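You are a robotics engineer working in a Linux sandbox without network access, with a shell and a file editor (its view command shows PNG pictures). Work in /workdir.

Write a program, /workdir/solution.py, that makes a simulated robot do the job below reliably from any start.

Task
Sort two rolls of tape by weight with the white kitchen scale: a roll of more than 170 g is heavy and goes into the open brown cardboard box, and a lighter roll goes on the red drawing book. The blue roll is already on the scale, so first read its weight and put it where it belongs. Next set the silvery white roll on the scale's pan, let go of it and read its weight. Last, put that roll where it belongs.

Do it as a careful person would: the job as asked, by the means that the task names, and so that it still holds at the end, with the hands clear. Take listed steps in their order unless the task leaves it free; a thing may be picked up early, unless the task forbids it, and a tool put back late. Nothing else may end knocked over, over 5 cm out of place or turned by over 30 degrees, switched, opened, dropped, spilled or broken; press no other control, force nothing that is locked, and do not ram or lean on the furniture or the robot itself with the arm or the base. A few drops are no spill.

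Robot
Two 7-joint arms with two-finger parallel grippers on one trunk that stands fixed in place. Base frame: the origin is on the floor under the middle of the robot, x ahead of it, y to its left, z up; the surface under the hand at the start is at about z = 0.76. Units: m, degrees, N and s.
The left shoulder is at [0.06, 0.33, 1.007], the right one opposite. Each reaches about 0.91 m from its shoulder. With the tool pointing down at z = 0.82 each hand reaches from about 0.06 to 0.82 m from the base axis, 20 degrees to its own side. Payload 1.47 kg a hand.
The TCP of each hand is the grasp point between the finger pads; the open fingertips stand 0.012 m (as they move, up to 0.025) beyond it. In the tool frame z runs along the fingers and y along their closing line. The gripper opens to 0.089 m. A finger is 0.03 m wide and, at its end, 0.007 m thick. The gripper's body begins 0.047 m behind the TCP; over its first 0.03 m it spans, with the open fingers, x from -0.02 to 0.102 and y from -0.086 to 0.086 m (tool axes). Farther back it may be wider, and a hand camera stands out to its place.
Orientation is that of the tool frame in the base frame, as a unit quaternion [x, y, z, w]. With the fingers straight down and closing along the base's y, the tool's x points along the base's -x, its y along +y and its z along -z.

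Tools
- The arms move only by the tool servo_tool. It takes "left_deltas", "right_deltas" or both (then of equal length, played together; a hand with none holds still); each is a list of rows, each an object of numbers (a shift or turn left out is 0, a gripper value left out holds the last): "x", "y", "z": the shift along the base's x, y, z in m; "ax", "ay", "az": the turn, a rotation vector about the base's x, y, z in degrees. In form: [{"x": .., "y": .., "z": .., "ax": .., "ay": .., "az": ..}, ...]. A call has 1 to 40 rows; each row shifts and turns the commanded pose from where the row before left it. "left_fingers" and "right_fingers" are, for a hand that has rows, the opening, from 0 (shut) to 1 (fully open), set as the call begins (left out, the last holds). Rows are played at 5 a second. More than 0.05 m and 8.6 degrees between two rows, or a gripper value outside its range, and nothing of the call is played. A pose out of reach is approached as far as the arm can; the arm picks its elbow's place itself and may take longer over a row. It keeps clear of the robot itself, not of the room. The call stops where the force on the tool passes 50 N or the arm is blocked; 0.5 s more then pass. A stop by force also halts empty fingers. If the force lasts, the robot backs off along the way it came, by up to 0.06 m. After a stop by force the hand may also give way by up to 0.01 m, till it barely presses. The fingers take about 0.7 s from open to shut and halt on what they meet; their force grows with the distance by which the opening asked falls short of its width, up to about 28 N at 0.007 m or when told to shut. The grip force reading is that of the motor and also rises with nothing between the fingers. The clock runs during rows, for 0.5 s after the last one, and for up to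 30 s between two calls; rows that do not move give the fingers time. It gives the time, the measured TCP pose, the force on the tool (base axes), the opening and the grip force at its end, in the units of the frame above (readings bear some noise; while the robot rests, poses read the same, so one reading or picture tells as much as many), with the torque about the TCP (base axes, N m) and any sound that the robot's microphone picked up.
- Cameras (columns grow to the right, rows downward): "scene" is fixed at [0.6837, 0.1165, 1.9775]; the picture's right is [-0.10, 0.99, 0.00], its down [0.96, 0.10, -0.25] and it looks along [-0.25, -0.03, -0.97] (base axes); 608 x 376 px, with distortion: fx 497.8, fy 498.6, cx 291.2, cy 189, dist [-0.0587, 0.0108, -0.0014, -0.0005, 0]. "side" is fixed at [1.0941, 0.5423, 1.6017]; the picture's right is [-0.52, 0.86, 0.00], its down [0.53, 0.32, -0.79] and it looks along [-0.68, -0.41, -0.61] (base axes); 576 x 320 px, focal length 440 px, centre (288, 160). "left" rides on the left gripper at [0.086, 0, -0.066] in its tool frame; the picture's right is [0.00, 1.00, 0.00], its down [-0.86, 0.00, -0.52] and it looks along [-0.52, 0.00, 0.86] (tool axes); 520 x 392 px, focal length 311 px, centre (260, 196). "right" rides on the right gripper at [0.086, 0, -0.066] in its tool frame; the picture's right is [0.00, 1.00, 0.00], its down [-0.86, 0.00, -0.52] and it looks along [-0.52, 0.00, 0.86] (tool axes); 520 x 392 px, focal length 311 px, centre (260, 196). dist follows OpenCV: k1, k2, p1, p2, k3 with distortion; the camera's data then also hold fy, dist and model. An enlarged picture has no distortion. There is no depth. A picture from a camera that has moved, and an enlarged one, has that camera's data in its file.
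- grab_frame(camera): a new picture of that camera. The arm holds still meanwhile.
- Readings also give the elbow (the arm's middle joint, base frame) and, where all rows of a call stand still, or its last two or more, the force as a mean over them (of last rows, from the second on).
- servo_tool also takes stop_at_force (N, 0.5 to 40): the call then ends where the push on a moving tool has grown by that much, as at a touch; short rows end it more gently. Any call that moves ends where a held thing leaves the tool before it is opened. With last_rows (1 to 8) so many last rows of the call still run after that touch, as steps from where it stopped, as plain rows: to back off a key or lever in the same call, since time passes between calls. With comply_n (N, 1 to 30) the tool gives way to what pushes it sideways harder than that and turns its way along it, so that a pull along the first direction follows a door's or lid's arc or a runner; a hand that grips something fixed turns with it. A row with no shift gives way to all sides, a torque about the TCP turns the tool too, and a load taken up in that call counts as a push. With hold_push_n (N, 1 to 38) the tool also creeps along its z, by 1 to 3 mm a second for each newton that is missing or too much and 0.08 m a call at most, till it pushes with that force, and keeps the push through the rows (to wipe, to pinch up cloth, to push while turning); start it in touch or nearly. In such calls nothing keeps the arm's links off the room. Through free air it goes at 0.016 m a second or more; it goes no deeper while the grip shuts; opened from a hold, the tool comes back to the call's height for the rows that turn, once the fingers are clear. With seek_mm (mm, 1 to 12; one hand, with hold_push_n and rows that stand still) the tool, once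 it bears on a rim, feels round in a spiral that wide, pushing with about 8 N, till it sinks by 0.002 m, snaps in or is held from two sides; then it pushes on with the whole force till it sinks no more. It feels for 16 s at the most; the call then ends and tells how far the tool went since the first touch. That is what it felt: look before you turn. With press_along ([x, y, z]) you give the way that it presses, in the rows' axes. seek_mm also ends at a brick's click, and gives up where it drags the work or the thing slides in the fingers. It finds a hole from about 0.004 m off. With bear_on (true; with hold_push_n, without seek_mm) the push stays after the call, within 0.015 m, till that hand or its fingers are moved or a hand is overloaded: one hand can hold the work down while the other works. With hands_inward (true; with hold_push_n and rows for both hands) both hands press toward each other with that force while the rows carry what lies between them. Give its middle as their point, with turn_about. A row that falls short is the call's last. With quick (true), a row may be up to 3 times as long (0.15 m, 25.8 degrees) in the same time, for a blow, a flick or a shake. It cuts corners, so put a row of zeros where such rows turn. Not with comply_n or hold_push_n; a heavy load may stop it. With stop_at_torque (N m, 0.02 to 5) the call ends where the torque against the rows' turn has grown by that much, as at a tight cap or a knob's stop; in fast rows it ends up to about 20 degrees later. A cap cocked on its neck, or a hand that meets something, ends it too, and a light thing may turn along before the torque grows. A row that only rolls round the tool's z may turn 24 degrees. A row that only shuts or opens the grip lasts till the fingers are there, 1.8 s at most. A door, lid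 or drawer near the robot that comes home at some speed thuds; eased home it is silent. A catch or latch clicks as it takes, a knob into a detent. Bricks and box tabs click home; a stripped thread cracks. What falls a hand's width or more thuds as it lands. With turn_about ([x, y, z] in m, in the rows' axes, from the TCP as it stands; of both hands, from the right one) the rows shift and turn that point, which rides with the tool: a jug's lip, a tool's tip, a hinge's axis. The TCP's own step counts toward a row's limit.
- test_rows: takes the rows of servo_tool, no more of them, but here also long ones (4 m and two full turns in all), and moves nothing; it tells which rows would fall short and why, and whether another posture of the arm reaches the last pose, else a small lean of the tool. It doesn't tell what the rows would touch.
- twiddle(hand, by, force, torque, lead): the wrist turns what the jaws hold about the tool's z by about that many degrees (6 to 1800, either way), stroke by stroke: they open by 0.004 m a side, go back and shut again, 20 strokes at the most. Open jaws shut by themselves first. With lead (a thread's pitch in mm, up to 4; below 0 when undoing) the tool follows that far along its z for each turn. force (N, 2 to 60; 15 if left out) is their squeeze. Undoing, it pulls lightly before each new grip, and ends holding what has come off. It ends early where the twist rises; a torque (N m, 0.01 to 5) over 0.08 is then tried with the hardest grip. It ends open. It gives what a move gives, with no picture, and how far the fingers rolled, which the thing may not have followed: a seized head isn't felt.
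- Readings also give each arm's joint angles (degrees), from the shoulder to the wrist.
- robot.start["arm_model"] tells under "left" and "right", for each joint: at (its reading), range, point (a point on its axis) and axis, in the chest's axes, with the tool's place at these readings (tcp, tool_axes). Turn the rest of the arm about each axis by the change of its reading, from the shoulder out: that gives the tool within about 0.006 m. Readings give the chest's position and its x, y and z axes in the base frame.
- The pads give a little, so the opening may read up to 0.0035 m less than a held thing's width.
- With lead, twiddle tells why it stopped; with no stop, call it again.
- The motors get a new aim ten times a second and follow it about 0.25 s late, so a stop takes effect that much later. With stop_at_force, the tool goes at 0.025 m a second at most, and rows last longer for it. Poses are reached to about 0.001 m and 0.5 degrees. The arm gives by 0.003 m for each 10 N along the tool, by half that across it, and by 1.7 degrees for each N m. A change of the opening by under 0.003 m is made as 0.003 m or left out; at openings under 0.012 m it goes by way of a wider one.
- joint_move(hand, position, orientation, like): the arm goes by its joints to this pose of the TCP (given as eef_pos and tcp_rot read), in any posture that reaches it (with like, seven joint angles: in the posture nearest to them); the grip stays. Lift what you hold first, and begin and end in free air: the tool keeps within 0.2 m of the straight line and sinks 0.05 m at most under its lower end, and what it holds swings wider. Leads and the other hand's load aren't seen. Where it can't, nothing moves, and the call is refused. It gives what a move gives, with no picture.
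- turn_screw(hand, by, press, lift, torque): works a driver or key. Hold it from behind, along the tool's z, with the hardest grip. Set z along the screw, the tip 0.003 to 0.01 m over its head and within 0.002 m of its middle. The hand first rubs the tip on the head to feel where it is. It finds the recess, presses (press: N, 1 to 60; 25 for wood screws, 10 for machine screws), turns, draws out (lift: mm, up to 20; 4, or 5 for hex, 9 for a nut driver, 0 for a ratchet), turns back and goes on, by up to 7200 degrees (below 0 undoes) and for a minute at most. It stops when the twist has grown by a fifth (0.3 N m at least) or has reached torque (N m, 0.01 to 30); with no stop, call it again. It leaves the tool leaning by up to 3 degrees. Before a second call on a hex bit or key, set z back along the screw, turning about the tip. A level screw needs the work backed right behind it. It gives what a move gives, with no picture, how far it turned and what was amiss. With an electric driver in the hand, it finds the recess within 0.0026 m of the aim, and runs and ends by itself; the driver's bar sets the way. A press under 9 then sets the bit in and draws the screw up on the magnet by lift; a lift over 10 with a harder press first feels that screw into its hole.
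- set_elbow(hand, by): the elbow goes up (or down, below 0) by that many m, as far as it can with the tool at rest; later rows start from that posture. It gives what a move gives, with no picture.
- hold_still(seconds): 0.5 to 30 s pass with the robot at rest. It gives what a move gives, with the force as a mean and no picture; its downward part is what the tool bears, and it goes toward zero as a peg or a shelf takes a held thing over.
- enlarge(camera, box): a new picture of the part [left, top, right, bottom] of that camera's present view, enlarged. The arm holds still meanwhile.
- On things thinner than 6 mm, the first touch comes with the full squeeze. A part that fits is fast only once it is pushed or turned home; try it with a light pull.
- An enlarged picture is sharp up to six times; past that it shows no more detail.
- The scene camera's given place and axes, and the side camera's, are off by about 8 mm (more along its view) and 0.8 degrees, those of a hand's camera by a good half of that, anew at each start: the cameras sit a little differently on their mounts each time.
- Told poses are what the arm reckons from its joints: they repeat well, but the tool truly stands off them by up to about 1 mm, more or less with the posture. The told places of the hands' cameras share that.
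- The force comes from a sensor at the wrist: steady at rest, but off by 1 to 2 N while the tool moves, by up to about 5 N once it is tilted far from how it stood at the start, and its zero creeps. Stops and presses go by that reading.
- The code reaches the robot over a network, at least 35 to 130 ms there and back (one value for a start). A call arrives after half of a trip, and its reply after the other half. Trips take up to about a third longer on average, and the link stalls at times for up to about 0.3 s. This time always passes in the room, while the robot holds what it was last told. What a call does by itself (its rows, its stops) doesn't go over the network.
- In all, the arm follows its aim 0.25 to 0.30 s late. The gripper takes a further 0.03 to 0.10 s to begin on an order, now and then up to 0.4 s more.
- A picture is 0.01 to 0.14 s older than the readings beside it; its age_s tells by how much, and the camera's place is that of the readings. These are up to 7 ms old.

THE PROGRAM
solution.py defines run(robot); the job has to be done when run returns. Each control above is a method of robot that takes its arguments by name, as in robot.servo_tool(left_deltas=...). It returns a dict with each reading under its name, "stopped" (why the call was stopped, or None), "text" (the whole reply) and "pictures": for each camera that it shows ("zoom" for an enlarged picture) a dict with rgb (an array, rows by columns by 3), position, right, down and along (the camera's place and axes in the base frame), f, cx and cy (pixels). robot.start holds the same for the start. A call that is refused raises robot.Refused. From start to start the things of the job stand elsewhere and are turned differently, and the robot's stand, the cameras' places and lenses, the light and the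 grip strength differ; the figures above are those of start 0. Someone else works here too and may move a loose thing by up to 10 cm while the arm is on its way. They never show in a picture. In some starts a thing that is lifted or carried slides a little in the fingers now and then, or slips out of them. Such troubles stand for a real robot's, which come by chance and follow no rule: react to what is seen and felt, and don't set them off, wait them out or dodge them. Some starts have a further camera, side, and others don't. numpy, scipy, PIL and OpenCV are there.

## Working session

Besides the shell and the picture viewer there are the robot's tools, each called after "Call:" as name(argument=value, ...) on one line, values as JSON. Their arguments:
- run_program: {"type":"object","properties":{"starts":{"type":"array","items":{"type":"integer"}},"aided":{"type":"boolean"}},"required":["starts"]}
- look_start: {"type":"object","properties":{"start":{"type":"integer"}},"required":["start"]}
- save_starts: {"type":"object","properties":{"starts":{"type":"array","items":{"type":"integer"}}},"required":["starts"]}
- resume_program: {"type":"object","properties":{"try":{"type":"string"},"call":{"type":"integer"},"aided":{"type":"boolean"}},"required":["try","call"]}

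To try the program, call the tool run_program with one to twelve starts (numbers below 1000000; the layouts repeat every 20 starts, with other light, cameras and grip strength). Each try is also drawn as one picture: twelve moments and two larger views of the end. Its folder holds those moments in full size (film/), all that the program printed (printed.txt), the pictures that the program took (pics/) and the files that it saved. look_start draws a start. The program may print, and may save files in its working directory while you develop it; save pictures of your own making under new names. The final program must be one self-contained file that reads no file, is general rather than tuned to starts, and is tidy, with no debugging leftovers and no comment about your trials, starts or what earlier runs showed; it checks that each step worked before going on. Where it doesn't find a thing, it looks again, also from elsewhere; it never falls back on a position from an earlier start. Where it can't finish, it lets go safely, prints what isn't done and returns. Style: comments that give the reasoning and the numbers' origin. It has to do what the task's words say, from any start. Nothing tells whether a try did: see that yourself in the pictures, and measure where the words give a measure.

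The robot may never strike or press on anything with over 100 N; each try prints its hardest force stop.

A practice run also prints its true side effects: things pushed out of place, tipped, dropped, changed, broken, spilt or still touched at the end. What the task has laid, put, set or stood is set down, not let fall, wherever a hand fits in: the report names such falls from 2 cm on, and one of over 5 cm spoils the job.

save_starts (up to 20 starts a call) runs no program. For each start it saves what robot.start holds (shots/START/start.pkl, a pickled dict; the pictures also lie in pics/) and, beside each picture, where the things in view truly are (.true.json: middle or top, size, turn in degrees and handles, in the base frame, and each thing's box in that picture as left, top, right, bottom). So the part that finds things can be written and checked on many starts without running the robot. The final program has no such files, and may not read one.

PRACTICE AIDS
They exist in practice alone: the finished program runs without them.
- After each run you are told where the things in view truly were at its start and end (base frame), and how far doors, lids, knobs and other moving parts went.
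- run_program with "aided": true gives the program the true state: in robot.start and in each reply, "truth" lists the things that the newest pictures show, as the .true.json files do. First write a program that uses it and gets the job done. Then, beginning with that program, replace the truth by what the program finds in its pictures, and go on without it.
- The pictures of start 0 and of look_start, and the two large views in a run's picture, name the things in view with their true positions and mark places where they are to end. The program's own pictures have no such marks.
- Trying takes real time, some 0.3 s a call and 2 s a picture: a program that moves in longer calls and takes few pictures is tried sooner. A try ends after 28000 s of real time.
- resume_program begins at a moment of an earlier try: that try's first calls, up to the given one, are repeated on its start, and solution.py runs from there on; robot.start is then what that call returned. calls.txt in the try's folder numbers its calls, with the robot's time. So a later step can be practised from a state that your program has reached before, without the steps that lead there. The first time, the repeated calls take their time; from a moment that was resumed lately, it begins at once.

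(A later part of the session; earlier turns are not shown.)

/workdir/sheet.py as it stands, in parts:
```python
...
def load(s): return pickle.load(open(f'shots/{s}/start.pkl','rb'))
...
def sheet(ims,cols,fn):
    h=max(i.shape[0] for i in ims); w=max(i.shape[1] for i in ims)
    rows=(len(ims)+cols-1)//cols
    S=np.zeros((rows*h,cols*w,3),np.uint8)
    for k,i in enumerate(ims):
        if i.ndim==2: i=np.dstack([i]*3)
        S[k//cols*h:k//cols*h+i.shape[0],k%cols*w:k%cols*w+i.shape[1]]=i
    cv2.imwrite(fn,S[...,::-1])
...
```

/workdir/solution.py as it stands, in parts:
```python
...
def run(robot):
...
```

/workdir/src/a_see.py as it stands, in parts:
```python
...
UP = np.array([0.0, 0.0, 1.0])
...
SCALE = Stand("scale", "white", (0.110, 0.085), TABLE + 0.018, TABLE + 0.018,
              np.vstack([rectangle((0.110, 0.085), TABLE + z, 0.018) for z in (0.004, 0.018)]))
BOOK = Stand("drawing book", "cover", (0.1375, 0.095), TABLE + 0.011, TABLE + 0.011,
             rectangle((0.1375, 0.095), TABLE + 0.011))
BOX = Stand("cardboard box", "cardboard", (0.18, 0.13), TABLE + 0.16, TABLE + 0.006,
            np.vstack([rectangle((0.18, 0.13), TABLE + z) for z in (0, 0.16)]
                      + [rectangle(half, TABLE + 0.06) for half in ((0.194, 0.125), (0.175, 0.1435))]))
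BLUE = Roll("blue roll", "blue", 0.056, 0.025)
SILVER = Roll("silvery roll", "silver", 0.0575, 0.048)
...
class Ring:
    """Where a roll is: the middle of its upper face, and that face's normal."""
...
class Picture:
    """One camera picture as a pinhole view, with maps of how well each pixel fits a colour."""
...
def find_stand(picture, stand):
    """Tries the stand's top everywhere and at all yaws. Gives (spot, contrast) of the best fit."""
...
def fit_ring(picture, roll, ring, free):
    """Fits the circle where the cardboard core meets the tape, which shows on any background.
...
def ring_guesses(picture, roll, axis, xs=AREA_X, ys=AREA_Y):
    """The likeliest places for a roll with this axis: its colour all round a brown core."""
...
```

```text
truly, at the end (base frame, m): masking tape middle [0.478, -0.03, 0.79], turned -90.0 degrees; drawing book middle [0.518, -0.295, 0.765], turned 110.0 degrees; duct tape middle [0.379, 0.192, 0.784], turned -70.0 degrees; kitchen scale pan top [0.478, -0.03, 0.778], turned -90.0 degrees; open cardboard box middle [0.482, 0.427, 0.84], turned 0.0 degrees; kitchen scale middle [0.46, -0.03, 0.769], turned -90.0 degrees; kitchen scale tare button middle [0.374, -0.085, 0.779], slid to -0.0 (shut 0.0, open 0.002); paper offcut middle [0.683, 0.29, 0.76], its own corners [[0.65, 0.352, 0.76], [0.708, 0.225, 0.76], [0.716, 0.229, 0.76], [0.659, 0.356, 0.76]], 100% lying open; paper offcut middle [0.687, 0.312, 0.76], its own corners [[0.71, 0.339, 0.76], [0.657, 0.293, 0.76], [0.664, 0.286, 0.76], [0.716, 0.332, 0.76]], 100% lying open; paper offcut middle [0.662, 0.39, 0.76], its own corners [[0.715, 0.379, 0.76], [0.611, 0.41, 0.76], [0.609, 0.401, 0.76], [0.712, 0.37, 0.76]], 100% lying open; paper offcut middle [0.689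, 0.362, 0.76], its own corners [[0.661, 0.458, 0.76], [0.708, 0.264, 0.76], [0.717, 0.266, 0.76], [0.67, 0.461, 0.76]], 100% lying open; binding coil middle [0.735, -0.062, 0.775], turned -1.0 degrees; paper offcut middle [0.678, 0.451, 0.76], its own corners [[0.631, 0.518, 0.76], [0.718, 0.38, 0.76], [0.726, 0.385, 0.76], [0.639, 0.523, 0.76]], 100% lying open; paper offcut middle [0.75, -0.084, 0.76], its own corners [[0.819, -0.111, 0.76], [0.685, -0.047, 0.76], [0.681, -0.056, 0.76], [0.814, -0.12, 0.76]], 100% lying open
truly, parts that move: kitchen scale tare button slides from 0 (shut) to 2 (open) mm: -0 at the start, -0 to -0 on the way, -0 at the end
2.8 left [0.38   0.3115 1.248 ] err 0.001 0.2 [0.0728, 0.3849, 1.299] [61.2, -15.3, -45.7, 77.2, -6.2, 123.4, -155.5] None
2.8 right [ 0.3802 -0.2731  1.2475] err 0.001 0.3 [0.0669, -0.3481, 1.3042] [30.0, -10.1, -21.3, 78.0, 5.2, 121.5, -160.6] None
6.0 left [0.3915 0.1865 1.2373] err 0.001 0.4 [0.083, 0.4181, 1.29] [75.9, -21.3, -57.4, 88.9, 20.1, 107.2, -170.4] None
6.0 right [ 0.3903 -0.3465  1.2279] err 0.001 0.2 [0.087, -0.516, 1.238] [83.2, -42.2, -67.4, 84.0, 5.7, 117.0, -175.4] None
9.0 right [ 0.3519 -0.03    0.9738] err 0.001 0.1 [0.082, -0.3689, 1.3011] [81.8, -15.6, -30.9, 131.0, -16.2, 58.8, -120.5] None
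12.0 right [ 0.3903 -0.3465  1.2279] err 0.001 0.5 [0.128, -0.5671, 1.1739] [95.8, -61.2, -56.3, 84.2, -8.9, 117.3, -157.0] None
14.2 left [0.3954 0.1469 0.93  ] err 0.001 0.6 [0.057, 0.3721, 1.3021] [54.5, -16.1, -24.8, 138.4, -7.6, 56.3, -125.6] None
15.5 left [0.3954 0.1469 0.845 ] err 0.001 0.3 [0.089, 0.3291, 1.3028] [54.7, -5.8, -26.1, 144.9, -4.4, 40.5, -127.8] None

start 29: the program ran to its end; ended at 15 s after 14 calls; force stops 0; side effects: none; picture: runs/007_start29/film.png
truly, at the start (base frame, m): masking tape middle [0.478, -0.08, 0.79], turned -90.0 degrees; drawing book middle [0.473, -0.332, 0.765], turned -2.0 degrees; duct tape middle [0.44, 0.113, 0.784], turned 117.0 degrees; kitchen scale pan top [0.478, -0.08, 0.778], turned -90.0 degrees; open cardboard box middle [0.512, 0.391, 0.84], turned -179.0 degrees; kitchen scale tare button middle [0.374, -0.135, 0.779], slid to -0.0 (shut 0.0, open 0.002); kitchen scale middle [0.46, -0.08, 0.769], turned -90.0 degrees
truly, at the end (base frame, m): masking tape middle [0.478, -0.08, 0.79], turned -90.0 degrees; drawing book middle [0.473, -0.332, 0.765], turned -2.0 degrees; duct tape middle [0.486, 0.092, 0.784], turned 116.0 degrees; kitchen scale pan top [0.478, -0.08, 0.778], turned -90.0 degrees; open cardboard box middle [0.512, 0.391, 0.84], turned -179.0 degrees; kitchen scale middle [0.46, -0.08, 0.769], turned -90.0 degrees; kitchen scale tare button middle [0.374, -0.135, 0.779], slid to -0.0 (shut 0.0, open 0.002); paper offcut middle [0.683, 0.24, 0.76], its own corners [[0.65, 0.302, 0.76], [0.708, 0.175, 0.76], [0.716, 0.179, 0.76], [0.659, 0.306, 0.76]], 100% lying open; paper offcut middle [0.687, 0.262, 0.761], its own corners [[0.71, 0.289, 0.761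], [0.658, 0.243, 0.761], [0.664, 0.236, 0.761], [0.716, 0.282, 0.761]], 100% lying open; binding coil middle [0.735, -0.112, 0.775], turned -1.0 degrees; paper offcut middle [0.689, 0.312, 0.76], its own corners [[0.661, 0.408, 0.76], [0.708, 0.214, 0.76], [0.717, 0.216, 0.76], [0.67, 0.411, 0.76]], 100% lying open; paper offcut middle [0.662, 0.34, 0.76], its own corners [[0.715, 0.329, 0.761], [0.611, 0.36, 0.76], [0.609, 0.351, 0.76], [0.712, 0.32, 0.761]], 100% lying open; paper offcut middle [0.75, -0.134, 0.76], its own corners [[0.819, -0.161, 0.76], [0.685, -0.097, 0.76], [0.681, -0.106, 0.76], [0.814, -0.17, 0.76]], 100% lying open; paper offcut middle [0.678, 0.401, 0.76], its own corners [[0.631, 0.468, 0.76], [0.718, 0.33, 0.76], [0.726, 0.335, 0.76], [0.639, 0.473, 0.76]], 100% lying open; paper offcut middle [0.742, 0.375, 0.76], its own corners [[0.738, 0.398, 0.76], [0.736, 0.352, 0.76], [0.745, 0.351, 0.76], [0.747, 0.398, 0.76]], 100% lying open; paper offcut middle [0.756, 0.385, 0.76], its own corners [[0.752, 0.404, 0.76], [0.75, 0.366, 0.76], [0.76, 0.365, 0.76], [0.762, 0.404, 0.76]], 100% lying open
truly, parts that move: kitchen scale tare button slides from 0 (shut) to 2 (open) mm: -0 at the start, -0 to -0 on the way, -0 at the end
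2.4 left [0.38   0.3115 1.248 ] err 0.0 0.2 [0.0731, 0.3821, 1.3002] [60.1, -14.6, -45.2, 77.0, -5.9, 123.6, -156.3] None
2.4 right [ 0.3802 -0.2731  1.2475] err 0.001 0.3 [0.0671, -0.3478, 1.3041] [29.4, -10.0, -21.0, 78.1, 5.5, 121.5, -161.0] None
5.6 left [0.3915 0.1865 1.2373] err 0.001 0.2 [0.0778, 0.414, 1.2922] [72.0, -20.5, -55.2, 89.7, 21.4, 107.3, -171.6] None
5.6 right [ 0.3903 -0.3465  1.2279] err 0.001 0.5 [0.086, -0.5159, 1.2379] [83.0, -42.0, -67.6, 84.0, 6.1, 116.9, -175.1] None
8.3 right [ 0.3519 -0.08    0.9738] err 0.002 0.5 [0.068, -0.4122, 1.2929] [76.8, -24.0, -29.9, 137.5, -20.6, 60.3, -121.8] None
11.1 right [ 0.3903 -0.3465  1.2279] err 0.0 0.3 [0.122, -0.5639, 1.1811] [94.4, -59.4, -57.5, 84.3, -7.6, 116.9, -158.9] None
13.5 left [0.4564 0.0679 0.93  ] err 0.001 0.3 [0.113, 0.285, 1.296] [62.9, 3.7, -30.1, 119.4, 2.6, 57.2, -128.5] None
14.8 left [0.4564 0.0679 0.845 ] err 0.001 0.3 [0.1322, 0.2451, 1.2832] [64.3, 12.6, -31.7, 125.2, 9.6, 44.6, -133.7] None

start 34: the program ran to its end; ended at 15 s after 14 calls; force stops 0; side effects: none; picture: runs/007_start34/film.png
truly, at the start (base frame, m): masking tape middle [0.478, -0.08, 0.79], turned -90.0 degrees; drawing book middle [0.474, -0.381, 0.765], turned 72.0 degrees; duct tape middle [0.576, 0.096, 0.784], turned 1.0 degrees; kitchen scale pan top [0.478, -0.08, 0.778], turned -90.0 degrees; open cardboard box middle [0.482, 0.377, 0.84], turned 0.0 degrees; kitchen scale tare button middle [0.374, -0.135, 0.779], slid to -0.0 (shut 0.0, open 0.002); kitchen scale middle [0.46, -0.08, 0.769], turned -90.0 degrees
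truly, at the end (base frame, m): masking tape middle [0.478, -0.08, 0.79], turned -90.0 degrees; drawing book middle [0.474, -0.381, 0.765], turned 72.0 degrees; duct tape middle [0.509, 0.079, 0.784], turned 1.0 degrees; kitchen scale pan top [0.478, -0.08, 0.778], turned -90.0 degrees; open cardboard box middle [0.482, 0.377, 0.84], turned 0.0 degrees; kitchen scale middle [0.46, -0.08, 0.769], turned -90.0 degrees; binding coil middle [0.735, -0.112, 0.775], turned -1.0 degrees; paper offcut middle [0.683, 0.241, 0.76], its own corners [[0.65, 0.302, 0.76], [0.708, 0.175, 0.76], [0.716, 0.179, 0.76], [0.658, 0.306, 0.76]], 100% lying open; paper offcut middle [0.687, 0.263, 0.76], its own corners [[0.71, 0.289, 0.76], [0.657, 0.243, 0.76], [0.664, 0.236, 0.76], [0.716, 0.282, 0.76]], 100% lying open; paper offcut middle [0.75, -0.133, 0.76], its own corners [[0.819, -0.161, 0.76], [0.685, -0.097, 0.76], [0.681, -0.106, 0.76], [0.814, -0.17, 0.76]], 100% lying open; kitchen scale tare button middle [0.374, -0.135, 0.779], slid to -0.0 (shut 0.0, open 0.002); paper offcut middle [0.689, 0.312, 0.76], its own corners [[0.661, 0.409, 0.76], [0.708, 0.214, 0.76], [0.717, 0.216, 0.76], [0.67, 0.411, 0.76]], 100% lying open; paper offcut middle [0.662, 0.34, 0.76], its own corners [[0.715, 0.329, 0.76], [0.611, 0.36, 0.76], [0.609, 0.351, 0.76], [0.712, 0.32, 0.76]], 100% lying open; punched notebook middle [0.876, 0.223, 0.836], turned 90.0 degrees; punched notebook middle [0.863, 0.227, 0.768], turned 92.0 degrees; punched notebook middle [0.874, 0.225, 0.819], turned 91.0 degrees
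truly, parts that move: kitchen scale tare button slides from 0 (shut) to 2 (open) mm: -0 at the start, -0 to -0 on the way, -0 at the end
1.6 left [0.38   0.3115 1.248 ] err 0.001 0.3 [0.073, 0.3821, 1.3002] [59.9, -14.8, -45.1, 77.1, -5.7, 123.5, -156.1] None
1.6 right [ 0.3802 -0.2731  1.2475] err 0.0 0.3 [0.069, -0.3692, 1.3019] [50.9, -12.8, -37.1, 78.4, 1.8, 121.1, -156.4] None
3.8 left [0.3915 0.1865 1.2373] err 0.001 0.3 [0.08, 0.4079, 1.2939] [71.7, -19.1, -55.8, 88.8, 22.2, 108.2, -172.6] None
3.8 right [ 0.3903 -0.3465  1.2279] err 0.001 0.5 [0.089, -0.5149, 1.239] [83.8, -41.8, -67.8, 83.7, 5.7, 117.1, -175.3] None
6.6 right [ 0.3519 -0.08    0.9738] err 0.002 0.2 [0.0679, -0.4149, 1.2923] [77.2, -24.6, -30.6, 137.8, -20.8, 60.2, -121.8] None
9.4 right [ 0.3903 -0.3465  1.2279] err 0.001 0.3 [0.124, -0.5638, 1.1799] [94.7, -59.5, -57.6, 84.1, -7.7, 117.0, -158.6] None
12.8 left [0.5924 0.0509 0.93  ] err 0.001 0.3 [0.185, 0.1691, 1.224] [63.2, 35.8, -48.3, 85.6, 27.5, 70.8, -148.7] None
14.9 left [0.5924 0.0509 0.845 ] err 0.002 0.2 [0.196, 0.1512, 1.2022] [62.2, 41.3, -44.5, 91.6, 32.0, 60.7, -151.4] None

start 39: the program ran to its end; ended at 13 s after 14 calls; force stops 0; side effects: none; picture: runs/007_start39/film.png
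truly, at the start (base frame, m): masking tape middle [0.478, -0.08, 0.79], turned -90.0 degrees; drawing book middle [0.556, -0.357, 0.765], turned -84.0 degrees; duct tape middle [0.495, 0.108, 0.784], turned 96.0 degrees; kitchen scale pan top [0.478, -0.08, 0.778], turned -90.0 degrees; open cardboard box middle [0.482, 0.377, 0.84], turned 0.0 degrees; kitchen scale tare button middle [0.374, -0.135, 0.779], slid to -0.0 (shut 0.0, open 0.002); kitchen scale middle [0.46, -0.08, 0.769], turned -90.0 degrees
truly, at the end (base frame, m): masking tape middle [0.478, -0.08, 0.79], turned -90.0 degrees; drawing book middle [0.556, -0.357, 0.765], turned -84.0 degrees; duct tape middle [0.495, 0.108, 0.784], turned 96.0 degrees; kitchen scale pan top [0.478, -0.08, 0.778], turned -90.0 degrees; open cardboard box middle [0.482, 0.377, 0.84], turned 0.0 degrees; kitchen scale middle [0.46, -0.08, 0.769], turned -90.0 degrees; kitchen scale tare button middle [0.374, -0.135, 0.779], slid to -0.0 (shut 0.0, open 0.002); paper offcut middle [0.683, 0.24, 0.76], its own corners [[0.65, 0.302, 0.76], [0.708, 0.175, 0.76], [0.716, 0.179, 0.76], [0.659, 0.306, 0.76]], 100% lying open; paper offcut middle [0.687, 0.262, 0.76], its own corners [[0.71, 0.289, 0.76], [0.657, 0.243, 0.76], [0.664, 0.236, 0.76], [0.716, 0.282, 0.76]], 100% lying open; binding coil middle [0.735, -0.112, 0.775], turned -1.0 degrees; paper offcut middle [0.689, 0.312, 0.76], its own corners [[0.661, 0.408, 0.76], [0.708, 0.214, 0.76], [0.717, 0.216, 0.76], [0.67, 0.411, 0.76]], 100% lying open; paper offcut middle [0.75, -0.134, 0.76], its own corners [[0.819, -0.161, 0.76], [0.685, -0.097, 0.76], [0.681, -0.106, 0.76], [0.814, -0.17, 0.76]], 100% lying open; paper offcut middle [0.662, 0.34, 0.76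], its own corners [[0.715, 0.329, 0.76], [0.611, 0.36, 0.76], [0.609, 0.351, 0.76], [0.712, 0.32, 0.76]], 100% lying open; paper offcut middle [0.678, 0.401, 0.76], its own corners [[0.631, 0.468, 0.76], [0.718, 0.33, 0.76], [0.726, 0.335, 0.76], [0.639, 0.473, 0.76]], 100% lying open; punched notebook middle [0.864, 0.227, 0.768], turned 92.0 degrees; paper offcut middle [0.742, 0.375, 0.76], its own corners [[0.738, 0.398, 0.76], [0.736, 0.352, 0.76], [0.745, 0.351, 0.76], [0.747, 0.398, 0.76]], 100% lying open
truly, parts that move: kitchen scale tare button slides from 0 (shut) to 2 (open) mm: -0 at the start, -0 to -0 on the way, -0 at the end
1.6 left [0.38   0.3115 1.248 ] err 0.001 0.4 [0.087, 0.415, 1.2911] [78.9, -21.4, -54.3, 76.5, -11.5, 125.0, -148.2] None
1.6 right [ 0.3802 -0.2731  1.2475] err 0.001 0.3 [0.0679, -0.3591, 1.3027] [42.5, -11.4, -31.2, 78.2, 3.5, 121.4, -158.7] None
3.8 left [0.3915 0.1865 1.2373] err 0.001 0.6 [0.1089, 0.4739, 1.263] [91.4, -34.7, -59.1, 90.4, 7.8, 103.2, -158.5] None
3.8 right [ 0.3903 -0.3465  1.2279] err 0.001 0.4 [0.0869, -0.515, 1.2389] [83.3, -41.9, -67.6, 83.9, 5.7, 116.9, -175.4] None
6.5 right [ 0.3519 -0.08    0.9738] err 0.001 0.4 [0.067, -0.4139, 1.2919] [76.8, -24.5, -30.0, 137.7, -20.5, 60.2, -121.5] None
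9.2 right [ 0.3903 -0.3465  1.2279] err 0.001 0.3 [0.1229, -0.5642, 1.18] [94.6, -59.5, -57.5, 84.3, -7.7, 117.0, -158.8] None
11.8 left [0.5114 0.0629 0.93  ] err 0.001 0.5 [0.12, 0.195, 1.2659] [84.4, 23.5, -61.3, 106.6, 22.9, 64.0, -145.6] None
13.0 left [0.5114 0.0629 0.845 ] err 0.001 0.2 [0.134, 0.1659, 1.244] [79.4, 30.3, -54.2, 112.3, 30.8, 53.1, -150.6] None

start 40: the program ran to its end; ended at 14 s after 14 calls; force stops 0; side effects: none; picture: runs/007_start40/film.png
truly, at the start (base frame, m): masking tape middle [0.478, -0.03, 0.79], turned -90.0 degrees; drawing book middle [0.436, -0.299, 0.765], turned -73.0 degrees; duct tape middle [0.509, 0.146, 0.784], turned -80.0 degrees; kitchen scale pan top [0.478, -0.03, 0.778], turned -90.0 degrees; open cardboard box middle [0.482, 0.427, 0.84], turned 0.0 degrees; kitchen scale tare button middle [0.374, -0.085, 0.779], slid to -0.0 (shut 0.0, open 0.002); kitchen scale middle [0.46, -0.03, 0.769], turned -90.0 degrees
truly, at the end (base frame, m): masking tape middle [0.478, -0.03, 0.79], turned -90.0 degrees; drawing book middle [0.436, -0.299, 0.765], turned -73.0 degrees; duct tape middle [0.509, 0.146, 0.784], turned -80.0 degrees; kitchen scale pan top [0.478, -0.03, 0.778], turned -90.0 degrees; open cardboard box middle [0.482, 0.427, 0.84], turned 0.0 degrees; kitchen scale middle [0.46, -0.03, 0.769], turned -90.0 degrees; kitchen scale tare button middle [0.374, -0.085, 0.779], slid to -0.0 (shut 0.0, open 0.002); paper offcut middle [0.683, 0.29, 0.76], its own corners [[0.65, 0.352, 0.76], [0.708, 0.225, 0.76], [0.716, 0.229, 0.76], [0.659, 0.356, 0.76]], 100% lying open; binding coil middle [0.735, -0.062, 0.775], turned -1.0 degrees; paper offcut middle [0.687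, 0.312, 0.76], its own corners [[0.71, 0.339, 0.76], [0.657, 0.293, 0.76], [0.664, 0.286, 0.76], [0.716, 0.332, 0.76]], 100% lying open; paper offcut middle [0.75, -0.084, 0.76], its own corners [[0.819, -0.111, 0.76], [0.685, -0.047, 0.76], [0.681, -0.056, 0.76], [0.814, -0.12, 0.76]], 100% lying open; paper offcut middle [0.689, 0.362, 0.76], its own corners [[0.661, 0.458, 0.76], [0.708, 0.264, 0.76], [0.717, 0.266, 0.76], [0.67, 0.461, 0.76]], 100% lying open; paper offcut middle [0.662, 0.39, 0.76], its own corners [[0.715, 0.379, 0.76], [0.611, 0.41, 0.76], [0.609, 0.401, 0.76], [0.712, 0.37, 0.76]], 100% lying open; punched notebook middle [0.864, 0.277, 0.768], turned 92.0 degrees; punched notebook middle [0.876, 0.273, 0.836], turned 90.0 degrees; paper offcut middle [0.678, 0.451, 0.76], its own corners [[0.631, 0.518, 0.76], [0.718, 0.38, 0.76], [0.726, 0.385, 0.76], [0.639, 0.523, 0.76]], 100% lying open
truly, parts that move: kitchen scale tare button slides from 0 (shut) to 2 (open) mm: -0 at the start, -0 to -0 on the way, -0 at the end
2.0 left [0.38   0.3115 1.248 ] err 0.001 0.3 [0.0761, 0.391, 1.2979] [66.0, -16.4, -48.8, 76.9, -7.2, 123.8, -154.5] None
2.0 right [ 0.3802 -0.2731  1.2475] err 0.001 0.1 [0.066, -0.3491, 1.304] [30.7, -10.3, -22.1, 78.1, 5.2, 121.6, -160.6] None
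4.1 left [0.3915 0.1865 1.2373] err 0.001 0.4 [0.0901, 0.437, 1.2828] [81.5, -25.4, -58.8, 89.6, 16.5, 105.5, -166.5] None
4.1 right [ 0.3903 -0.3465  1.2279] err 0.0 0.1 [0.087, -0.5151, 1.2382] [83.1, -42.0, -67.5, 84.2, 5.9, 116.8, -175.5] None
7.0 right [ 0.3519 -0.03    0.9738] err 0.001 0.3 [0.082, -0.3691, 1.301] [81.8, -15.7, -30.9, 130.8, -16.2, 59.3, -120.5] None
9.9 right [ 0.3903 -0.3465  1.2279] err 0.001 0.3 [0.1268, -0.568, 1.1729] [95.6, -61.3, -56.2, 84.6, -9.1, 116.9, -156.7] None
12.5 left [0.5254 0.1009 0.93  ] err 0.001 0.2 [0.1331, 0.2241, 1.2759] [74.7, 18.2, -53.7, 108.7, 16.6, 61.5, -145.8] None
13.7 left [0.5254 0.1009 0.845 ] err 0.001 0.2 [0.1502, 0.1908, 1.2541] [71.1, 26.4, -49.0, 114.0, 25.6, 51.1, -151.6] None

start 48: the program ran to its end; ended at 15 s after 14 calls; force stops 0; side effects: none; picture: runs/007_start48/film.png
truly, at the start (base frame, m): masking tape middle [0.478, -0.03, 0.79], turned -90.0 degrees; drawing book middle [0.518, -0.295, 0.765], turned 110.0 degrees; duct tape middle [0.379, 0.192, 0.784], turned -70.0 degrees; kitchen scale pan top [0.478, -0.03, 0.778], turned -90.0 degrees; open cardboard box middle [0.482, 0.427, 0.84], turned 0.0 degrees; kitchen scale tare button middle [0.374, -0.085, 0.779], slid to -0.0 (shut 0.0, open 0.002); kitchen scale middle [0.46, -0.03, 0.769], turned -90.0 degrees
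truly, at the end (base frame, m): masking tape middle [0.478, -0.03, 0.79], turned -90.0 degrees; drawing book middle [0.518, -0.295, 0.765], turned 110.0 degrees; duct tape middle [0.42, 0.161, 0.784], turned -72.0 degrees; kitchen scale pan top [0.478, -0.03, 0.778], turned -90.0 degrees; open cardboard box middle [0.482, 0.427, 0.84], turned 0.0 degrees; kitchen scale middle [0.46, -0.03, 0.769], turned -90.0 degrees; kitchen scale tare button middle [0.374, -0.085, 0.779], slid to -0.0 (shut 0.0, open 0.002); paper offcut middle [0.683, 0.29, 0.76], its own corners [[0.65, 0.352, 0.76], [0.708, 0.225, 0.76], [0.716, 0.229, 0.76], [0.659, 0.356, 0.76]], 100% lying open; paper offcut middle [0.687, 0.312, 0.76], its own corners [[0.71, 0.339, 0.76], [0.657, 0.293, 0.76], [0.664, 0.286, 0.76], [0.716, 0.332, 0.76]], 100% lying open; paper offcut middle [0.662, 0.39, 0.76], its own corners [[0.715, 0.379, 0.76], [0.611, 0.41, 0.76], [0.609, 0.401, 0.76], [0.712, 0.37, 0.76]], 100% lying open; paper offcut middle [0.689, 0.362, 0.76], its own corners [[0.661, 0.458, 0.76], [0.708, 0.264, 0.76], [0.717, 0.266, 0.76], [0.67, 0.461, 0.76]], 100% lying open; binding coil middle [0.735, -0.062, 0.775], turned -1.0 degrees; paper offcut middle [0.678, 0.451, 0.76], its own corners [[0.631, 0.518, 0.76], [0.718, 0.38, 0.76], [0.726, 0.385, 0.76], [0.639, 0.523, 0.76]], 100% lying open; paper offcut middle [0.75, -0.084, 0.76], its own corners [[0.819, -0.111, 0.76], [0.685, -0.047, 0.76], [0.681, -0.056, 0.76], [0.814, -0.12, 0.76]], 100% lying open
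truly, parts that move: kitchen scale tare button slides from 0 (shut) to 2 (open) mm: -0 at the start, -0 to -0 on the way, -0 at the end
1.8 left [0.38   0.3115 1.248 ] err 0.001 0.1 [0.0851, 0.4109, 1.2919] [77.3, -20.5, -53.9, 76.5, -11.1, 124.8, -149.2] None
1.8 right [ 0.3802 -0.2731  1.2475] err 0.001 0.5 [0.0641, -0.344, 1.3041] [22.3, -10.2, -15.4, 78.5, 6.2, 121.4, -161.9] None
4.3 left [0.3915 0.1865 1.2373] err 0.001 0.1 [0.1062, 0.467, 1.2679] [90.1, -32.9, -59.7, 90.1, 10.0, 103.7, -160.3] None
4.3 right [ 0.3903 -0.3465  1.2279] err 0.001 0.5 [0.0899, -0.516, 1.238] [84.0, -42.0, -67.9, 83.6, 5.5, 117.2, -175.2] None
7.3 right [ 0.3519 -0.03    0.9738] err 0.001 0.1 [0.082, -0.37, 1.301] [82.3, -15.9, -31.3, 131.2, -16.6, 58.7, -120.4] None
11.1 right [ 0.3903 -0.3465  1.2279] err 0.002 0.2 [0.126, -0.5631, 1.1799] [95.3, -59.6, -57.2, 83.8, -8.1, 117.3, -157.8] None
13.4 left [0.3954 0.1469 0.93  ] err 0.001 0.3 [0.068, 0.385, 1.299] [65.7, -17.3, -35.2, 137.8, -12.0, 57.4, -121.7] None
14.7 left [0.3954 0.1469 0.845 ] err 0.0 0.3 [0.093, 0.3359, 1.303] [66.6, -6.6, -38.2, 145.0, -6.3, 40.3, -126.3] None

start 53: the program ran to its end; ended at 13 s after 14 calls; force stops 0; side effects: none; picture: runs/007_start53/film.png
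truly, at the start (base frame, m): masking tape middle [0.428, -0.08, 0.79], turned -90.0 degrees; drawing book middle [0.505, -0.348, 0.765], turned 170.0 degrees; duct tape middle [0.383, 0.082, 0.784], turned -84.0 degrees; kitchen scale pan top [0.428, -0.08, 0.778], turned -90.0 degrees; open cardboard box middle [0.409, 0.354, 0.84], turned 178.0 degrees; kitchen scale tare button middle [0.324, -0.135, 0.779], slid to -0.0 (shut 0.0, open 0.002)
truly, at the end (base frame, m): masking tape middle [0.428, -0.08, 0.79], turned -90.0 degrees; drawing book middle [0.505, -0.348, 0.765], turned 170.0 degrees; duct tape middle [0.383, 0.082, 0.784], turned -84.0 degrees; kitchen scale pan top [0.428, -0.08, 0.778], turned -90.0 degrees; open cardboard box middle [0.409, 0.354, 0.84], turned 178.0 degrees; kitchen scale middle [0.41, -0.08, 0.769], turned -90.0 degrees; kitchen scale tare button middle [0.324, -0.135, 0.779], slid to -0.0 (shut 0.0, open 0.002); paper offcut middle [0.633, 0.24, 0.76], its own corners [[0.6, 0.302, 0.76], [0.658, 0.175, 0.76], [0.666, 0.179, 0.76], [0.608, 0.306, 0.76]], 100% lying open; binding coil middle [0.685, -0.112, 0.775], turned -1.0 degrees; paper offcut middle [0.637, 0.262, 0.76], its own corners [[0.66, 0.289, 0.76], [0.607, 0.243, 0.76], [0.614, 0.236, 0.76], [0.666, 0.282, 0.76]], 100% lying open; paper offcut middle [0.7, -0.133, 0.76], its own corners [[0.769, -0.161, 0.76], [0.635, -0.097, 0.76], [0.631, -0.106, 0.76], [0.764, -0.17, 0.76]], 100% lying open; paper offcut middle [0.639, 0.312, 0.76], its own corners [[0.611, 0.408, 0.76], [0.658, 0.214, 0.76], [0.667, 0.216, 0.76], [0.62, 0.411, 0.76]], 100% lying open; paper offcut middle [0.612, 0.34, 0.76], its own corners [[0.665, 0.329, 0.76], [0.561, 0.36, 0.76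], [0.559, 0.351, 0.76], [0.662, 0.32, 0.76]], 100% lying open; paper offcut middle [0.628, 0.401, 0.76], its own corners [[0.581, 0.468, 0.76], [0.668, 0.33, 0.76], [0.676, 0.335, 0.76], [0.589, 0.473, 0.76]], 100% lying open
truly, parts that move: kitchen scale tare button slides from 0 (shut) to 2 (open) mm: -0 at the start, -0 to -0 on the way, -0 at the end
1.4 left [0.38   0.3115 1.248 ] err 0.001 0.3 [0.0751, 0.3839, 1.2991] [62.0, -15.0, -46.7, 76.7, -5.9, 123.7, -155.9] None
1.4 right [ 0.3802 -0.2731  1.2475] err 0.001 0.3 [0.0711, -0.368, 1.302] [51.2, -12.5, -37.7, 78.0, 2.2, 121.4, -156.3] None
3.6 left [0.3915 0.1865 1.2373] err 0.0 0.5 [0.0829, 0.4251, 1.288] [76.7, -22.8, -56.9, 89.7, 19.0, 106.2, -169.0] None
3.6 right [ 0.3903 -0.3465  1.2279] err 0.001 0.6 [0.086, -0.5169, 1.237] [83.0, -42.5, -67.0, 84.6, 5.3, 116.4, -175.7] None
6.6 right [ 0.3019 -0.08    0.9738] err 0.0 0.4 [0.0479, -0.4372, 1.2851] [73.3, -30.3, -21.3, 143.1, -18.6, 62.1, -117.1] None
9.4 right [ 0.3903 -0.3465  1.2279] err 0.0 0.3 [0.1241, -0.5641, 1.179] [94.8, -59.8, -57.2, 84.3, -8.2, 116.8, -158.0] None
11.8 left [0.3994 0.0369 0.93  ] err 0.001 0.3 [0.0959, 0.3029, 1.3011] [65.1, -1.6, -24.1, 125.1, -0.6, 56.6, -118.6] None
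13.1 left [0.3994 0.0369 0.845 ] err 0.001 0.2 [0.1153, 0.265, 1.2921] [63.5, 6.9, -22.8, 131.2, 4.2, 42.7, -122.3] None

start 57: the program ran to its end; ended at 14 s after 14 calls; force stops 0; side effects: none; picture: runs/007_start57/film.png
truly, at the start (base frame, m): masking tape middle [0.428, -0.08, 0.79], turned -90.0 degrees; drawing book middle [0.504, -0.365, 0.765], turned 89.0 degrees; duct tape middle [0.4, 0.108, 0.784], turned -91.0 degrees; kitchen scale pan top [0.428, -0.08, 0.778], turned -90.0 degrees; open cardboard box middle [0.432, 0.377, 0.84], turned 0.0 degrees; kitchen scale middle [0.41, -0.08, 0.769], turned -90.0 degrees; kitchen scale tare button middle [0.324, -0.135, 0.779], slid to -0.0 (shut 0.0, open 0.002)
truly, at the end (base frame, m): masking tape middle [0.428, -0.08, 0.79], turned -90.0 degrees; drawing book middle [0.504, -0.365, 0.765], turned 89.0 degrees; duct tape middle [0.4, 0.108, 0.784], turned -91.0 degrees; kitchen scale pan top [0.428, -0.08, 0.778], turned -90.0 degrees; open cardboard box middle [0.432, 0.377, 0.84], turned 0.0 degrees; kitchen scale middle [0.41, -0.08, 0.769], turned -90.0 degrees; kitchen scale tare button middle [0.324, -0.135, 0.779], slid to -0.0 (shut 0.0, open 0.002); paper offcut middle [0.633, 0.241, 0.76], its own corners [[0.6, 0.302, 0.76], [0.658, 0.175, 0.76], [0.666, 0.179, 0.76], [0.608, 0.306, 0.76]], 100% lying open; paper offcut middle [0.637, 0.263, 0.76], its own corners [[0.66, 0.289, 0.76], [0.607, 0.243, 0.76], [0.614, 0.236, 0.76], [0.666, 0.282, 0.76]], 100% lying open; binding coil middle [0.685, -0.112, 0.775], turned -1.0 degrees; paper offcut middle [0.639, 0.312, 0.76], its own corners [[0.611, 0.409, 0.76], [0.658, 0.214, 0.76], [0.667, 0.216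, 0.76], [0.62, 0.411, 0.76]], 100% lying open; paper offcut middle [0.612, 0.34, 0.76], its own corners [[0.665, 0.329, 0.76], [0.561, 0.36, 0.76], [0.559, 0.351, 0.76], [0.662, 0.32, 0.76]], 100% lying open; paper offcut middle [0.7, -0.133, 0.76], its own corners [[0.769, -0.161, 0.76], [0.635, -0.097, 0.76], [0.631, -0.106, 0.76], [0.764, -0.17, 0.76]], 100% lying open; paper offcut middle [0.628, 0.401, 0.76], its own corners [[0.581, 0.468, 0.76], [0.667, 0.33, 0.76], [0.676, 0.335, 0.76], [0.589, 0.473, 0.76]], 100% lying open; paper offcut middle [0.692, 0.375, 0.76], its own corners [[0.688, 0.398, 0.76], [0.686, 0.352, 0.76], [0.695, 0.351, 0.76], [0.697, 0.398, 0.76]], 100% lying open; punched notebook middle [0.813, 0.227, 0.768], turned 92.0 degrees
truly, parts that move: kitchen scale tare button slides from 0 (shut) to 2 (open) mm: -0 at the start, -0 to -0 on the way, -0 at the end
1.8 left [0.38   0.3115 1.248 ] err 0.001 0.1 [0.068, 0.365, 1.3029] [45.4, -12.0, -35.3, 77.3, -2.7, 123.2, -160.2] None
1.8 right [ 0.3802 -0.2731  1.2475] err 0.0 0.2 [0.065, -0.3431, 1.304] [22.8, -9.9, -15.9, 78.2, 6.4, 121.6, -161.9] None
4.2 left [0.3915 0.1865 1.2373] err 0.001 0.3 [0.0749, 0.392, 1.2979] [63.6, -15.9, -51.2, 88.5, 25.4, 109.4, -175.2] None
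4.2 right [ 0.3903 -0.3465  1.2279] err 0.001 0.3 [0.0869, -0.5159, 1.237] [83.4, -42.3, -67.4, 84.1, 5.4, 116.7, -175.2] None
7.1 right [ 0.3019 -0.08    0.9738] err 0.001 0.2 [0.048, -0.4341, 1.286] [73.3, -29.8, -21.0, 142.8, -18.5, 62.4, -117.3] None
9.9 right [ 0.3903 -0.3465  1.2279] err 0.002 0.4 [0.124, -0.565, 1.178] [94.8, -60.0, -57.4, 84.2, -8.0, 117.0, -158.4] None
12.4 left [0.4164 0.0629 0.93  ] err 0.001 0.3 [0.096, 0.3081, 1.3019] [55.6, -2.2, -18.8, 125.7, -0.4, 56.4, -122.9] None
13.7 left [0.4164 0.0629 0.845 ] err 0.001 0.2 [0.1199, 0.274, 1.293] [54.5, 6.0, -17.7, 132.1, 2.5, 42.2, -124.9] None

start 59: the program ran to its end; ended at 14 s after 14 calls; force stops 0; side effects: none; picture: runs/007_start59/film.png
truly, at the start (base frame, m): masking tape middle [0.478, -0.08, 0.79], turned -90.0 degrees; drawing book middle [0.556, -0.357, 0.765], turned -84.0 degrees; duct tape middle [0.495, 0.108, 0.784], turned 96.0 degrees; kitchen scale pan top [0.478, -0.08, 0.778], turned -90.0 degrees; open cardboard box middle [0.482, 0.377, 0.84], turned 0.0 degrees; kitchen scale tare button middle [0.374, -0.135, 0.779], slid to -0.0 (shut 0.0, open 0.002); kitchen scale middle [0.46, -0.08, 0.769], turned -90.0 degrees
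truly, at the end (base frame, m): masking tape middle [0.478, -0.08, 0.79], turned -90.0 degrees; drawing book middle [0.556, -0.357, 0.765], turned -84.0 degrees; duct tape middle [0.495, 0.108, 0.784], turned 96.0 degrees; kitchen scale pan top [0.478, -0.08, 0.778], turned -90.0 degrees; open cardboard box middle [0.482, 0.377, 0.84], turned 0.0 degrees; kitchen scale middle [0.46, -0.08, 0.769], turned -90.0 degrees; kitchen scale tare button middle [0.374, -0.135, 0.779], slid to -0.0 (shut 0.0, open 0.002); paper offcut middle [0.683, 0.241, 0.76], its own corners [[0.65, 0.302, 0.76], [0.708, 0.175, 0.76], [0.716, 0.179, 0.76], [0.658, 0.306, 0.76]], 100% lying open; paper offcut middle [0.687, 0.263, 0.76], its own corners [[0.71, 0.289, 0.76], [0.657, 0.243, 0.76], [0.664, 0.236, 0.76], [0.716, 0.282, 0.76]], 100% lying open; binding coil middle [0.735, -0.112, 0.775], turned -1.0 degrees; paper offcut middle [0.689, 0.312, 0.76], its own corners [[0.661, 0.409, 0.76], [0.708, 0.214, 0.76], [0.717, 0.216, 0.76], [0.67, 0.411, 0.76]], 100% lying open; paper offcut middle [0.75, -0.133, 0.76], its own corners [[0.819, -0.161, 0.76], [0.685, -0.097, 0.76], [0.681, -0.106, 0.76], [0.814, -0.17, 0.76]], 100% lying open; paper offcut middle [0.662, 0.34, 0.76], its own corners [[0.715, 0.329, 0.76], [0.611, 0.36, 0.76], [0.609, 0.351, 0.76], [0.712, 0.32, 0.76]], 100% lying open; paper offcut middle [0.678, 0.401, 0.76], its own corners [[0.631, 0.468, 0.76], [0.717, 0.33, 0.76], [0.726, 0.335, 0.76], [0.639, 0.473, 0.76]], 100% lying open; punched notebook middle [0.863, 0.227, 0.768], turned 92.0 degrees; paper offcut middle [0.742, 0.375, 0.76], its own corners [[0.738, 0.398, 0.76], [0.736, 0.352, 0.76], [0.745, 0.351, 0.76], [0.747, 0.398, 0.76]], 100% lying open
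truly, parts that move: kitchen scale tare button slides from 0 (shut) to 2 (open) mm: -0 at the start, -0 to -0 on the way, -0 at the end
1.6 left [0.38   0.3115 1.248 ] err 0.001 0.4 [0.0749, 0.388, 1.299] [64.4, -15.7, -47.8, 76.8, -6.8, 123.7, -155.2] None
1.6 right [ 0.3802 -0.2731  1.2475] err 0.0 0.4 [0.069, -0.3679, 1.302] [49.8, -12.6, -36.4, 78.4, 2.0, 121.0, -156.6] None
4.0 left [0.3915 0.1865 1.2373] err 0.0 0.3 [0.0871, 0.4331, 1.285] [79.7, -24.5, -58.1, 89.6, 17.5, 105.9, -167.5] None
4.0 right [ 0.3903 -0.3465  1.2279] err 0.001 0.5 [0.0881, -0.516, 1.2368] [83.7, -42.2, -67.5, 84.0, 5.6, 117.1, -175.3] None
7.2 right [ 0.3519 -0.08    0.9738] err 0.001 0.2 [0.0692, -0.414, 1.2919] [77.7, -24.5, -30.8, 137.4, -20.8, 60.4, -121.6] None
10.2 right [ 0.3903 -0.3465  1.2279] err 0.001 0.2 [0.1251, -0.5642, 1.1799] [94.9, -59.5, -57.4, 83.9, -8.2, 117.3, -158.3] None
12.9 left [0.5114 0.0629 0.93  ] err 0.0 0.5 [0.1322, 0.2221, 1.2749] [74.1, 18.0, -48.3, 107.1, 15.5, 61.9, -140.3] None
14.3 left [0.5114 0.0629 0.845 ] err 0.0 0.1 [0.1461, 0.189, 1.255] [71.6, 25.7, -44.7, 113.1, 23.2, 50.4, -145.4] None
```

```bash
cd /workdir; cat > ev.py <<'E'
import sys,time; sys.path.insert(0,'src')
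from sheet import *
from a_see import *
np.set_printoptions(precision=1,suppress=True)
D={int(f.split('start')[1].split('/')[0]):pickle.load(open(f,'rb')) for f in sorted(glob.glob('runs/007_*/data.pkl'))}
def tru(T,st):
    if st is SCALE: return np.array(T['kitchen scale pan']['top'][:2])-[.018,0],0
    t=T['drawing book' if st is BOOK else 'open cardboard box']
    return np.array(t['centre'][:2]),t['yaw']+(90 if st is BOOK else 0)
if __name__=='__main__':
  for n,st in (('survey_l',BOX),('watch_r',BOX),('survey_r',BOOK),('watch_l',BOOK),('survey_r',SCALE),('watch_l',SCALE),('watch_r',SCALE),('disp',SCALE),('survey_l',BOOK),('survey_r',BOX)):
    o=[];t0=time.time()
    for s,d in D.items():
        P=Picture(d[n][0]); sp,q=find_stand(P,st); c,y=tru(d[n][1],st)
        o.append('(%.0f %.0f %.0f|%.2f)'%(*(sp.at[:2]-c)*1000,(sp.yaw-y+90)%180-90,q))
    print(n,st.name,'%.1fs'%((time.time()-t0)/12),*o)
  for n,ro in (('survey_r',BLUE),('survey_l',SILVER),('disp',BLUE),('hover',SILVER),('close',SILVER)):
   for free in (0,1):
    o=[];t0=time.time()
    for s,d in D.items():
        P=Picture(d[n][0]); t=d[n][1]['masking tape' if ro is BLUE else 'duct tape']; c=np.array([*t['centre'][:2],t['foot_top_z'][1]])
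        G=ring_guesses(P,ro,UP); F=[fit_ring(P,ro,Ring(g.at+(g.at-P.position)*(c[2]-g.at[2])/(g.at-P.position)[2],UP),free) for _,g in G]
        k=np.argmax([f[1] for f in F]); r,q=F[k]
        o.append('(%.0f %.0f %.0f t%.0f|%.2f %.2f)'%(*(r.at-c)*1000,r.tilt,q,G[k][0]))
    print(n,ro.name,free,'%.1fs'%((time.time()-t0)/12),*o)
  sheet([cv2.resize(D[s][n][0]['rgb'],None,fx=.5,fy=.5,interpolation=cv2.INTER_AREA) for s in (28,34,40,48) for n in ('survey_l','survey_r','watch_l','watch_r','disp','zoom','close')],7,'pics/run.png')
E
python3 ev.py
```

```text
survey_l cardboard box 0.1s (-7 5 1|0.65) (-1 -1 0|0.42) (-9 -2 -0|0.34) (-6 12 0|0.54) (6 -6 0|0.63) (4 1 2|0.34) (0 -1 0|0.66) (2 -1 0|0.54) (-3 -5 -1|0.62) (8 -3 0|0.49) (4 -7 0|0.58) (1 10 1|0.35)
watch_r cardboard box 0.1s (-1 21 1|0.55) (-2 16 0|0.54) (6 23 0|0.50) (-7 11 0|0.50) (11 43 0|0.69) (-43 -75 -86|0.37) (-10 26 -1|0.53) (2 3 1|0.57) (-38 -64 -85|0.37) (-6 22 1|0.73) (-6 9 1|0.56) (-56 -51 -89|0.39)
survey_r drawing book 0.1s (3 -2 1|0.64) (3 2 -0|0.67) (6 4 -0|0.73) (0 1 0|0.56) (9 14 -0|0.74) (-4 -3 -1|0.52) (-2 9 0|0.48) (4 -7 0|0.70) (0 7 0|0.55) (0 4 0|0.74) (-1 1 1|0.47) (0 4 1|0.51)
watch_l drawing book 0.1s (-4 7 2|0.77) (6 -20 -1|0.69) (0 2 1|0.77) (0 10 -1|0.77) (7 -10 0|0.76) (9 6 -0|0.65) (4 -3 1|0.76) (4 1 1|0.78) (-8 -5 -1|0.78) (9 -14 1|0.79) (6 -11 -0|0.76) (2 15 0|0.74)
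survey_r scale 0.1s (-1 2 1|0.90) (4 0 0|0.80) (5 2 0|0.88) (-1 0 1|0.87) (6 16 0|0.88) (-6 0 0|0.90) (-5 8 1|0.89) (0 -7 1|0.85) (-2 4 0|0.69) (-4 9 1|0.88) (-4 0 1|0.86) (-5 4 0|0.91)
watch_l scale 0.1s (-7 3 1|0.82) (4 -15 0|0.78) (-1 -6 1|0.75) (-1 7 0|0.83) (5 -10 0|0.78) (3 -3 1|0.74) (2 -4 1|0.82) (2 -5 0|0.74) (-5 -6 0|0.82) (4 -14 0|0.76) (3 -14 1|0.80) (-1 0 1|0.61)
watch_r scale 0.1s (1 6 1|0.80) (2 10 0|0.76) (4 8 0|0.81) (0 5 1|0.79) (1 20 -0|0.83) (-7 -1 1|0.78) (-8 8 0|0.81) (4 -1 1|0.77) (-4 11 0|0.77) (-4 7 0|0.77) (-1 3 0|0.76) (-4 5 1|0.81)
disp scale 0.1s (4 -1 1|0.77) (6 3 1|0.55) (9 2 0|0.77) (4 -2 1|0.80) (4 11 1|0.80) (-3 -1 0|0.77) (-1 4 1|0.72) (5 -4 1|0.78) (3 1 1|0.54) (-3 4 1|0.78) (1 -1 1|0.81) (-1 0 1|0.80)
survey_l drawing book 0.1s (234 625 -15|0.10) (450 527 58|0.12) (376 496 70|0.09) (168 624 -19|0.14) (265 680 -1|0.01) (246 571 -70|0.07) (128 669 -5|0.08) (245 639 -17|0.11) (154 603 -19|0.12) (346 530 11|0.12) (343 709 -88|0.09) (156 550 86|0.07)
survey_r cardboard box 0.1s (126 -495 -9|0.07) (-33 -87 -14|0.03) (3 -17 -88|0.04) (-309 -872 -90|0.15) (78 -633 -12|0.07) (117 -475 -6|0.08) (118 -464 -7|0.09) (-308 -792 -90|0.09) (76 -658 -18|0.06) (275 -724 48|0.06) (161 -719 88|0.07) (118 -466 -7|0.09)
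survey_r blue roll 0 0.1s (-1 0 0 t0|1.00 0.49) (4 0 0 t0|1.00 0.52) (5 1 0 t0|1.00 0.39) (-0 -1 0 t0|1.00 0.93) (7 15 0 t0|1.00 0.40) (-6 -1 0 t0|1.00 0.47) (-4 7 0 t0|1.00 0.36) (0 -7 0 t0|1.00 0.69) (-4 0 0 t0|1.00 0.50) (-3 8 0 t0|1.00 0.55) (-3 -1 0 t0|1.00 0.60) (-5 2 0 t0|1.00 0.54)
survey_r blue roll 1 0.1s (-1 -1 2 t0|1.00 0.49) (4 1 -2 t1|1.00 0.52) (6 2 -2 t1|1.00 0.39) (-3 -5 7 t1|1.00 0.93) (6 13 4 t1|1.00 0.40) (-6 -1 -1 t0|1.00 0.47) (-5 6 3 t1|1.00 0.36) (-1 -9 3 t1|1.00 0.69) (-0 5 -11 t0|1.00 0.50) (-5 4 10 t1|1.00 0.55) (-3 -1 1 t1|1.00 0.60) (-6 1 5 t1|1.00 0.54)
survey_l silvery roll 0 0.1s (-5 5 0 t0|1.00 0.65) (4 -9 0 t0|1.00 0.63) (-1 2 0 t0|0.99 0.55) (-3 5 0 t0|1.00 1.00) (4 -4 0 t0|1.00 0.62) (-3 11 0 t0|0.58 0.57) (2 -2 0 t0|0.97 0.61) (1 3 0 t0|1.00 0.97) (-6 -3 0 t0|1.00 0.64) (6 -4 0 t0|1.00 0.97) (4 -5 0 t0|1.00 0.68) (70 233 0 t0|0.00 0.60)
survey_l silvery roll 1 0.1s (1 -0 -17 t2|1.00 0.65) (7 -19 -20 t3|1.00 0.63) (-1 -8 -23 t1|1.00 0.55) (-3 5 2 t2|1.00 1.00) (8 -9 -13 t1|1.00 0.62) (18 -6 -41 t5|0.75 0.57) (8 -8 -19 t3|0.97 0.61) (5 0 -10 t2|1.00 0.97) (-4 -5 -12 t3|1.00 0.64) (6 -4 -0 t3|1.00 0.97) (7 -9 -11 t2|1.00 0.68) (70 233 0 t0|0.00 0.60)
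disp blue roll 0 0.1s (2 -1 0 t0|1.00 0.60) (-0 2 0 t0|1.00 0.65) (6 2 0 t0|1.00 0.61) (2 -2 0 t0|1.00 0.89) (3 10 0 t0|1.00 0.56) (-7 -1 0 t0|1.00 0.59) (-4 4 0 t0|1.00 0.55) (3 -4 0 t0|1.00 0.84) (-5 5 0 t0|0.54 0.62) (-3 3 0 t0|0.99 0.79) (-1 -0 0 t0|1.00 0.76) (-4 0 0 t0|1.00 0.66)
disp blue roll 1 0.1s (0 -1 2 t0|1.00 0.60) (4 2 -5 t1|1.00 0.65) (8 2 -2 t1|1.00 0.61) (-1 -2 3 t0|1.00 0.89) (2 10 1 t1|1.00 0.56) (-5 -1 -1 t0|1.00 0.59) (-4 4 1 t0|1.00 0.55) (1 -4 2 t1|1.00 0.84) (3 3 -9 t0|1.00 0.62) (-7 3 4 t1|1.00 0.79) (-2 -0 0 t0|1.00 0.76) (-4 0 -0 t0|1.00 0.66)
hover silvery roll 0 0.1s (-3 3 0 t0|1.00 0.95) (2 -4 0 t0|1.00 0.87) (-0 -1 0 t0|0.74 0.28) (-5 4 0 t0|0.40 1.00) (4 1 0 t0|0.68 0.99) (2 -0 0 t0|0.40 0.55) (1 2 0 t0|1.00 0.99) (1 2 0 t0|1.00 1.00) (-1 -1 0 t0|1.00 1.00) (4 -1 0 t0|1.00 1.00) (3 -5 0 t0|1.00 0.99) (-4 2 0 t0|0.29 0.29)
hover silvery roll 1 0.1s (-3 2 2 t1|1.00 0.95) (1 -5 2 t1|1.00 0.87) (2 0 -4 t0|1.00 0.28) (-8 2 8 t0|1.00 1.00) (3 -1 4 t0|1.00 0.99) (4 6 -10 t0|1.00 0.55) (0 -0 4 t0|1.00 0.99) (2 3 -3 t0|1.00 1.00) (-1 -1 0 t1|1.00 1.00) (4 -1 -0 t1|1.00 1.00) (4 -4 -3 t0|1.00 0.99) (-1 6 -18 t0|1.00 0.29)
close silvery roll 0 0.1s (-2 5 0 t0|0.65 0.45) (1 -3 0 t0|0.51 0.51) (1 -1 0 t0|0.62 0.14) (-5 5 0 t0|0.32 0.61) (6 1 0 t0|0.32 0.44) (-1 1 0 t0|0.31 0.04) (1 3 0 t0|0.42 0.60) (0 1 0 t0|0.47 0.22) (0 -2 0 t0|0.57 0.42) (3 -1 0 t0|0.89 0.82) (3 -5 0 t0|0.74 0.57) (-4 -7 0 t0|0.24 0.09)
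close silvery roll 1 0.1s (-2 2 3 t1|0.88 0.45) (-0 -5 3 t1|0.88 0.51) (2 0 -2 t0|0.88 0.14) (-8 2 8 t0|0.76 0.61) (-0 1 5 t0|0.71 0.44) (3 5 -7 t1|0.50 0.04) (-0 -0 5 t0|0.88 0.60) (1 2 -3 t0|0.88 0.22) (0 -2 -0 t0|0.57 0.42) (3 -1 -1 t1|0.89 0.82) (3 -4 -2 t0|0.88 0.57) (-2 5 -15 t0|0.86 0.09)
```

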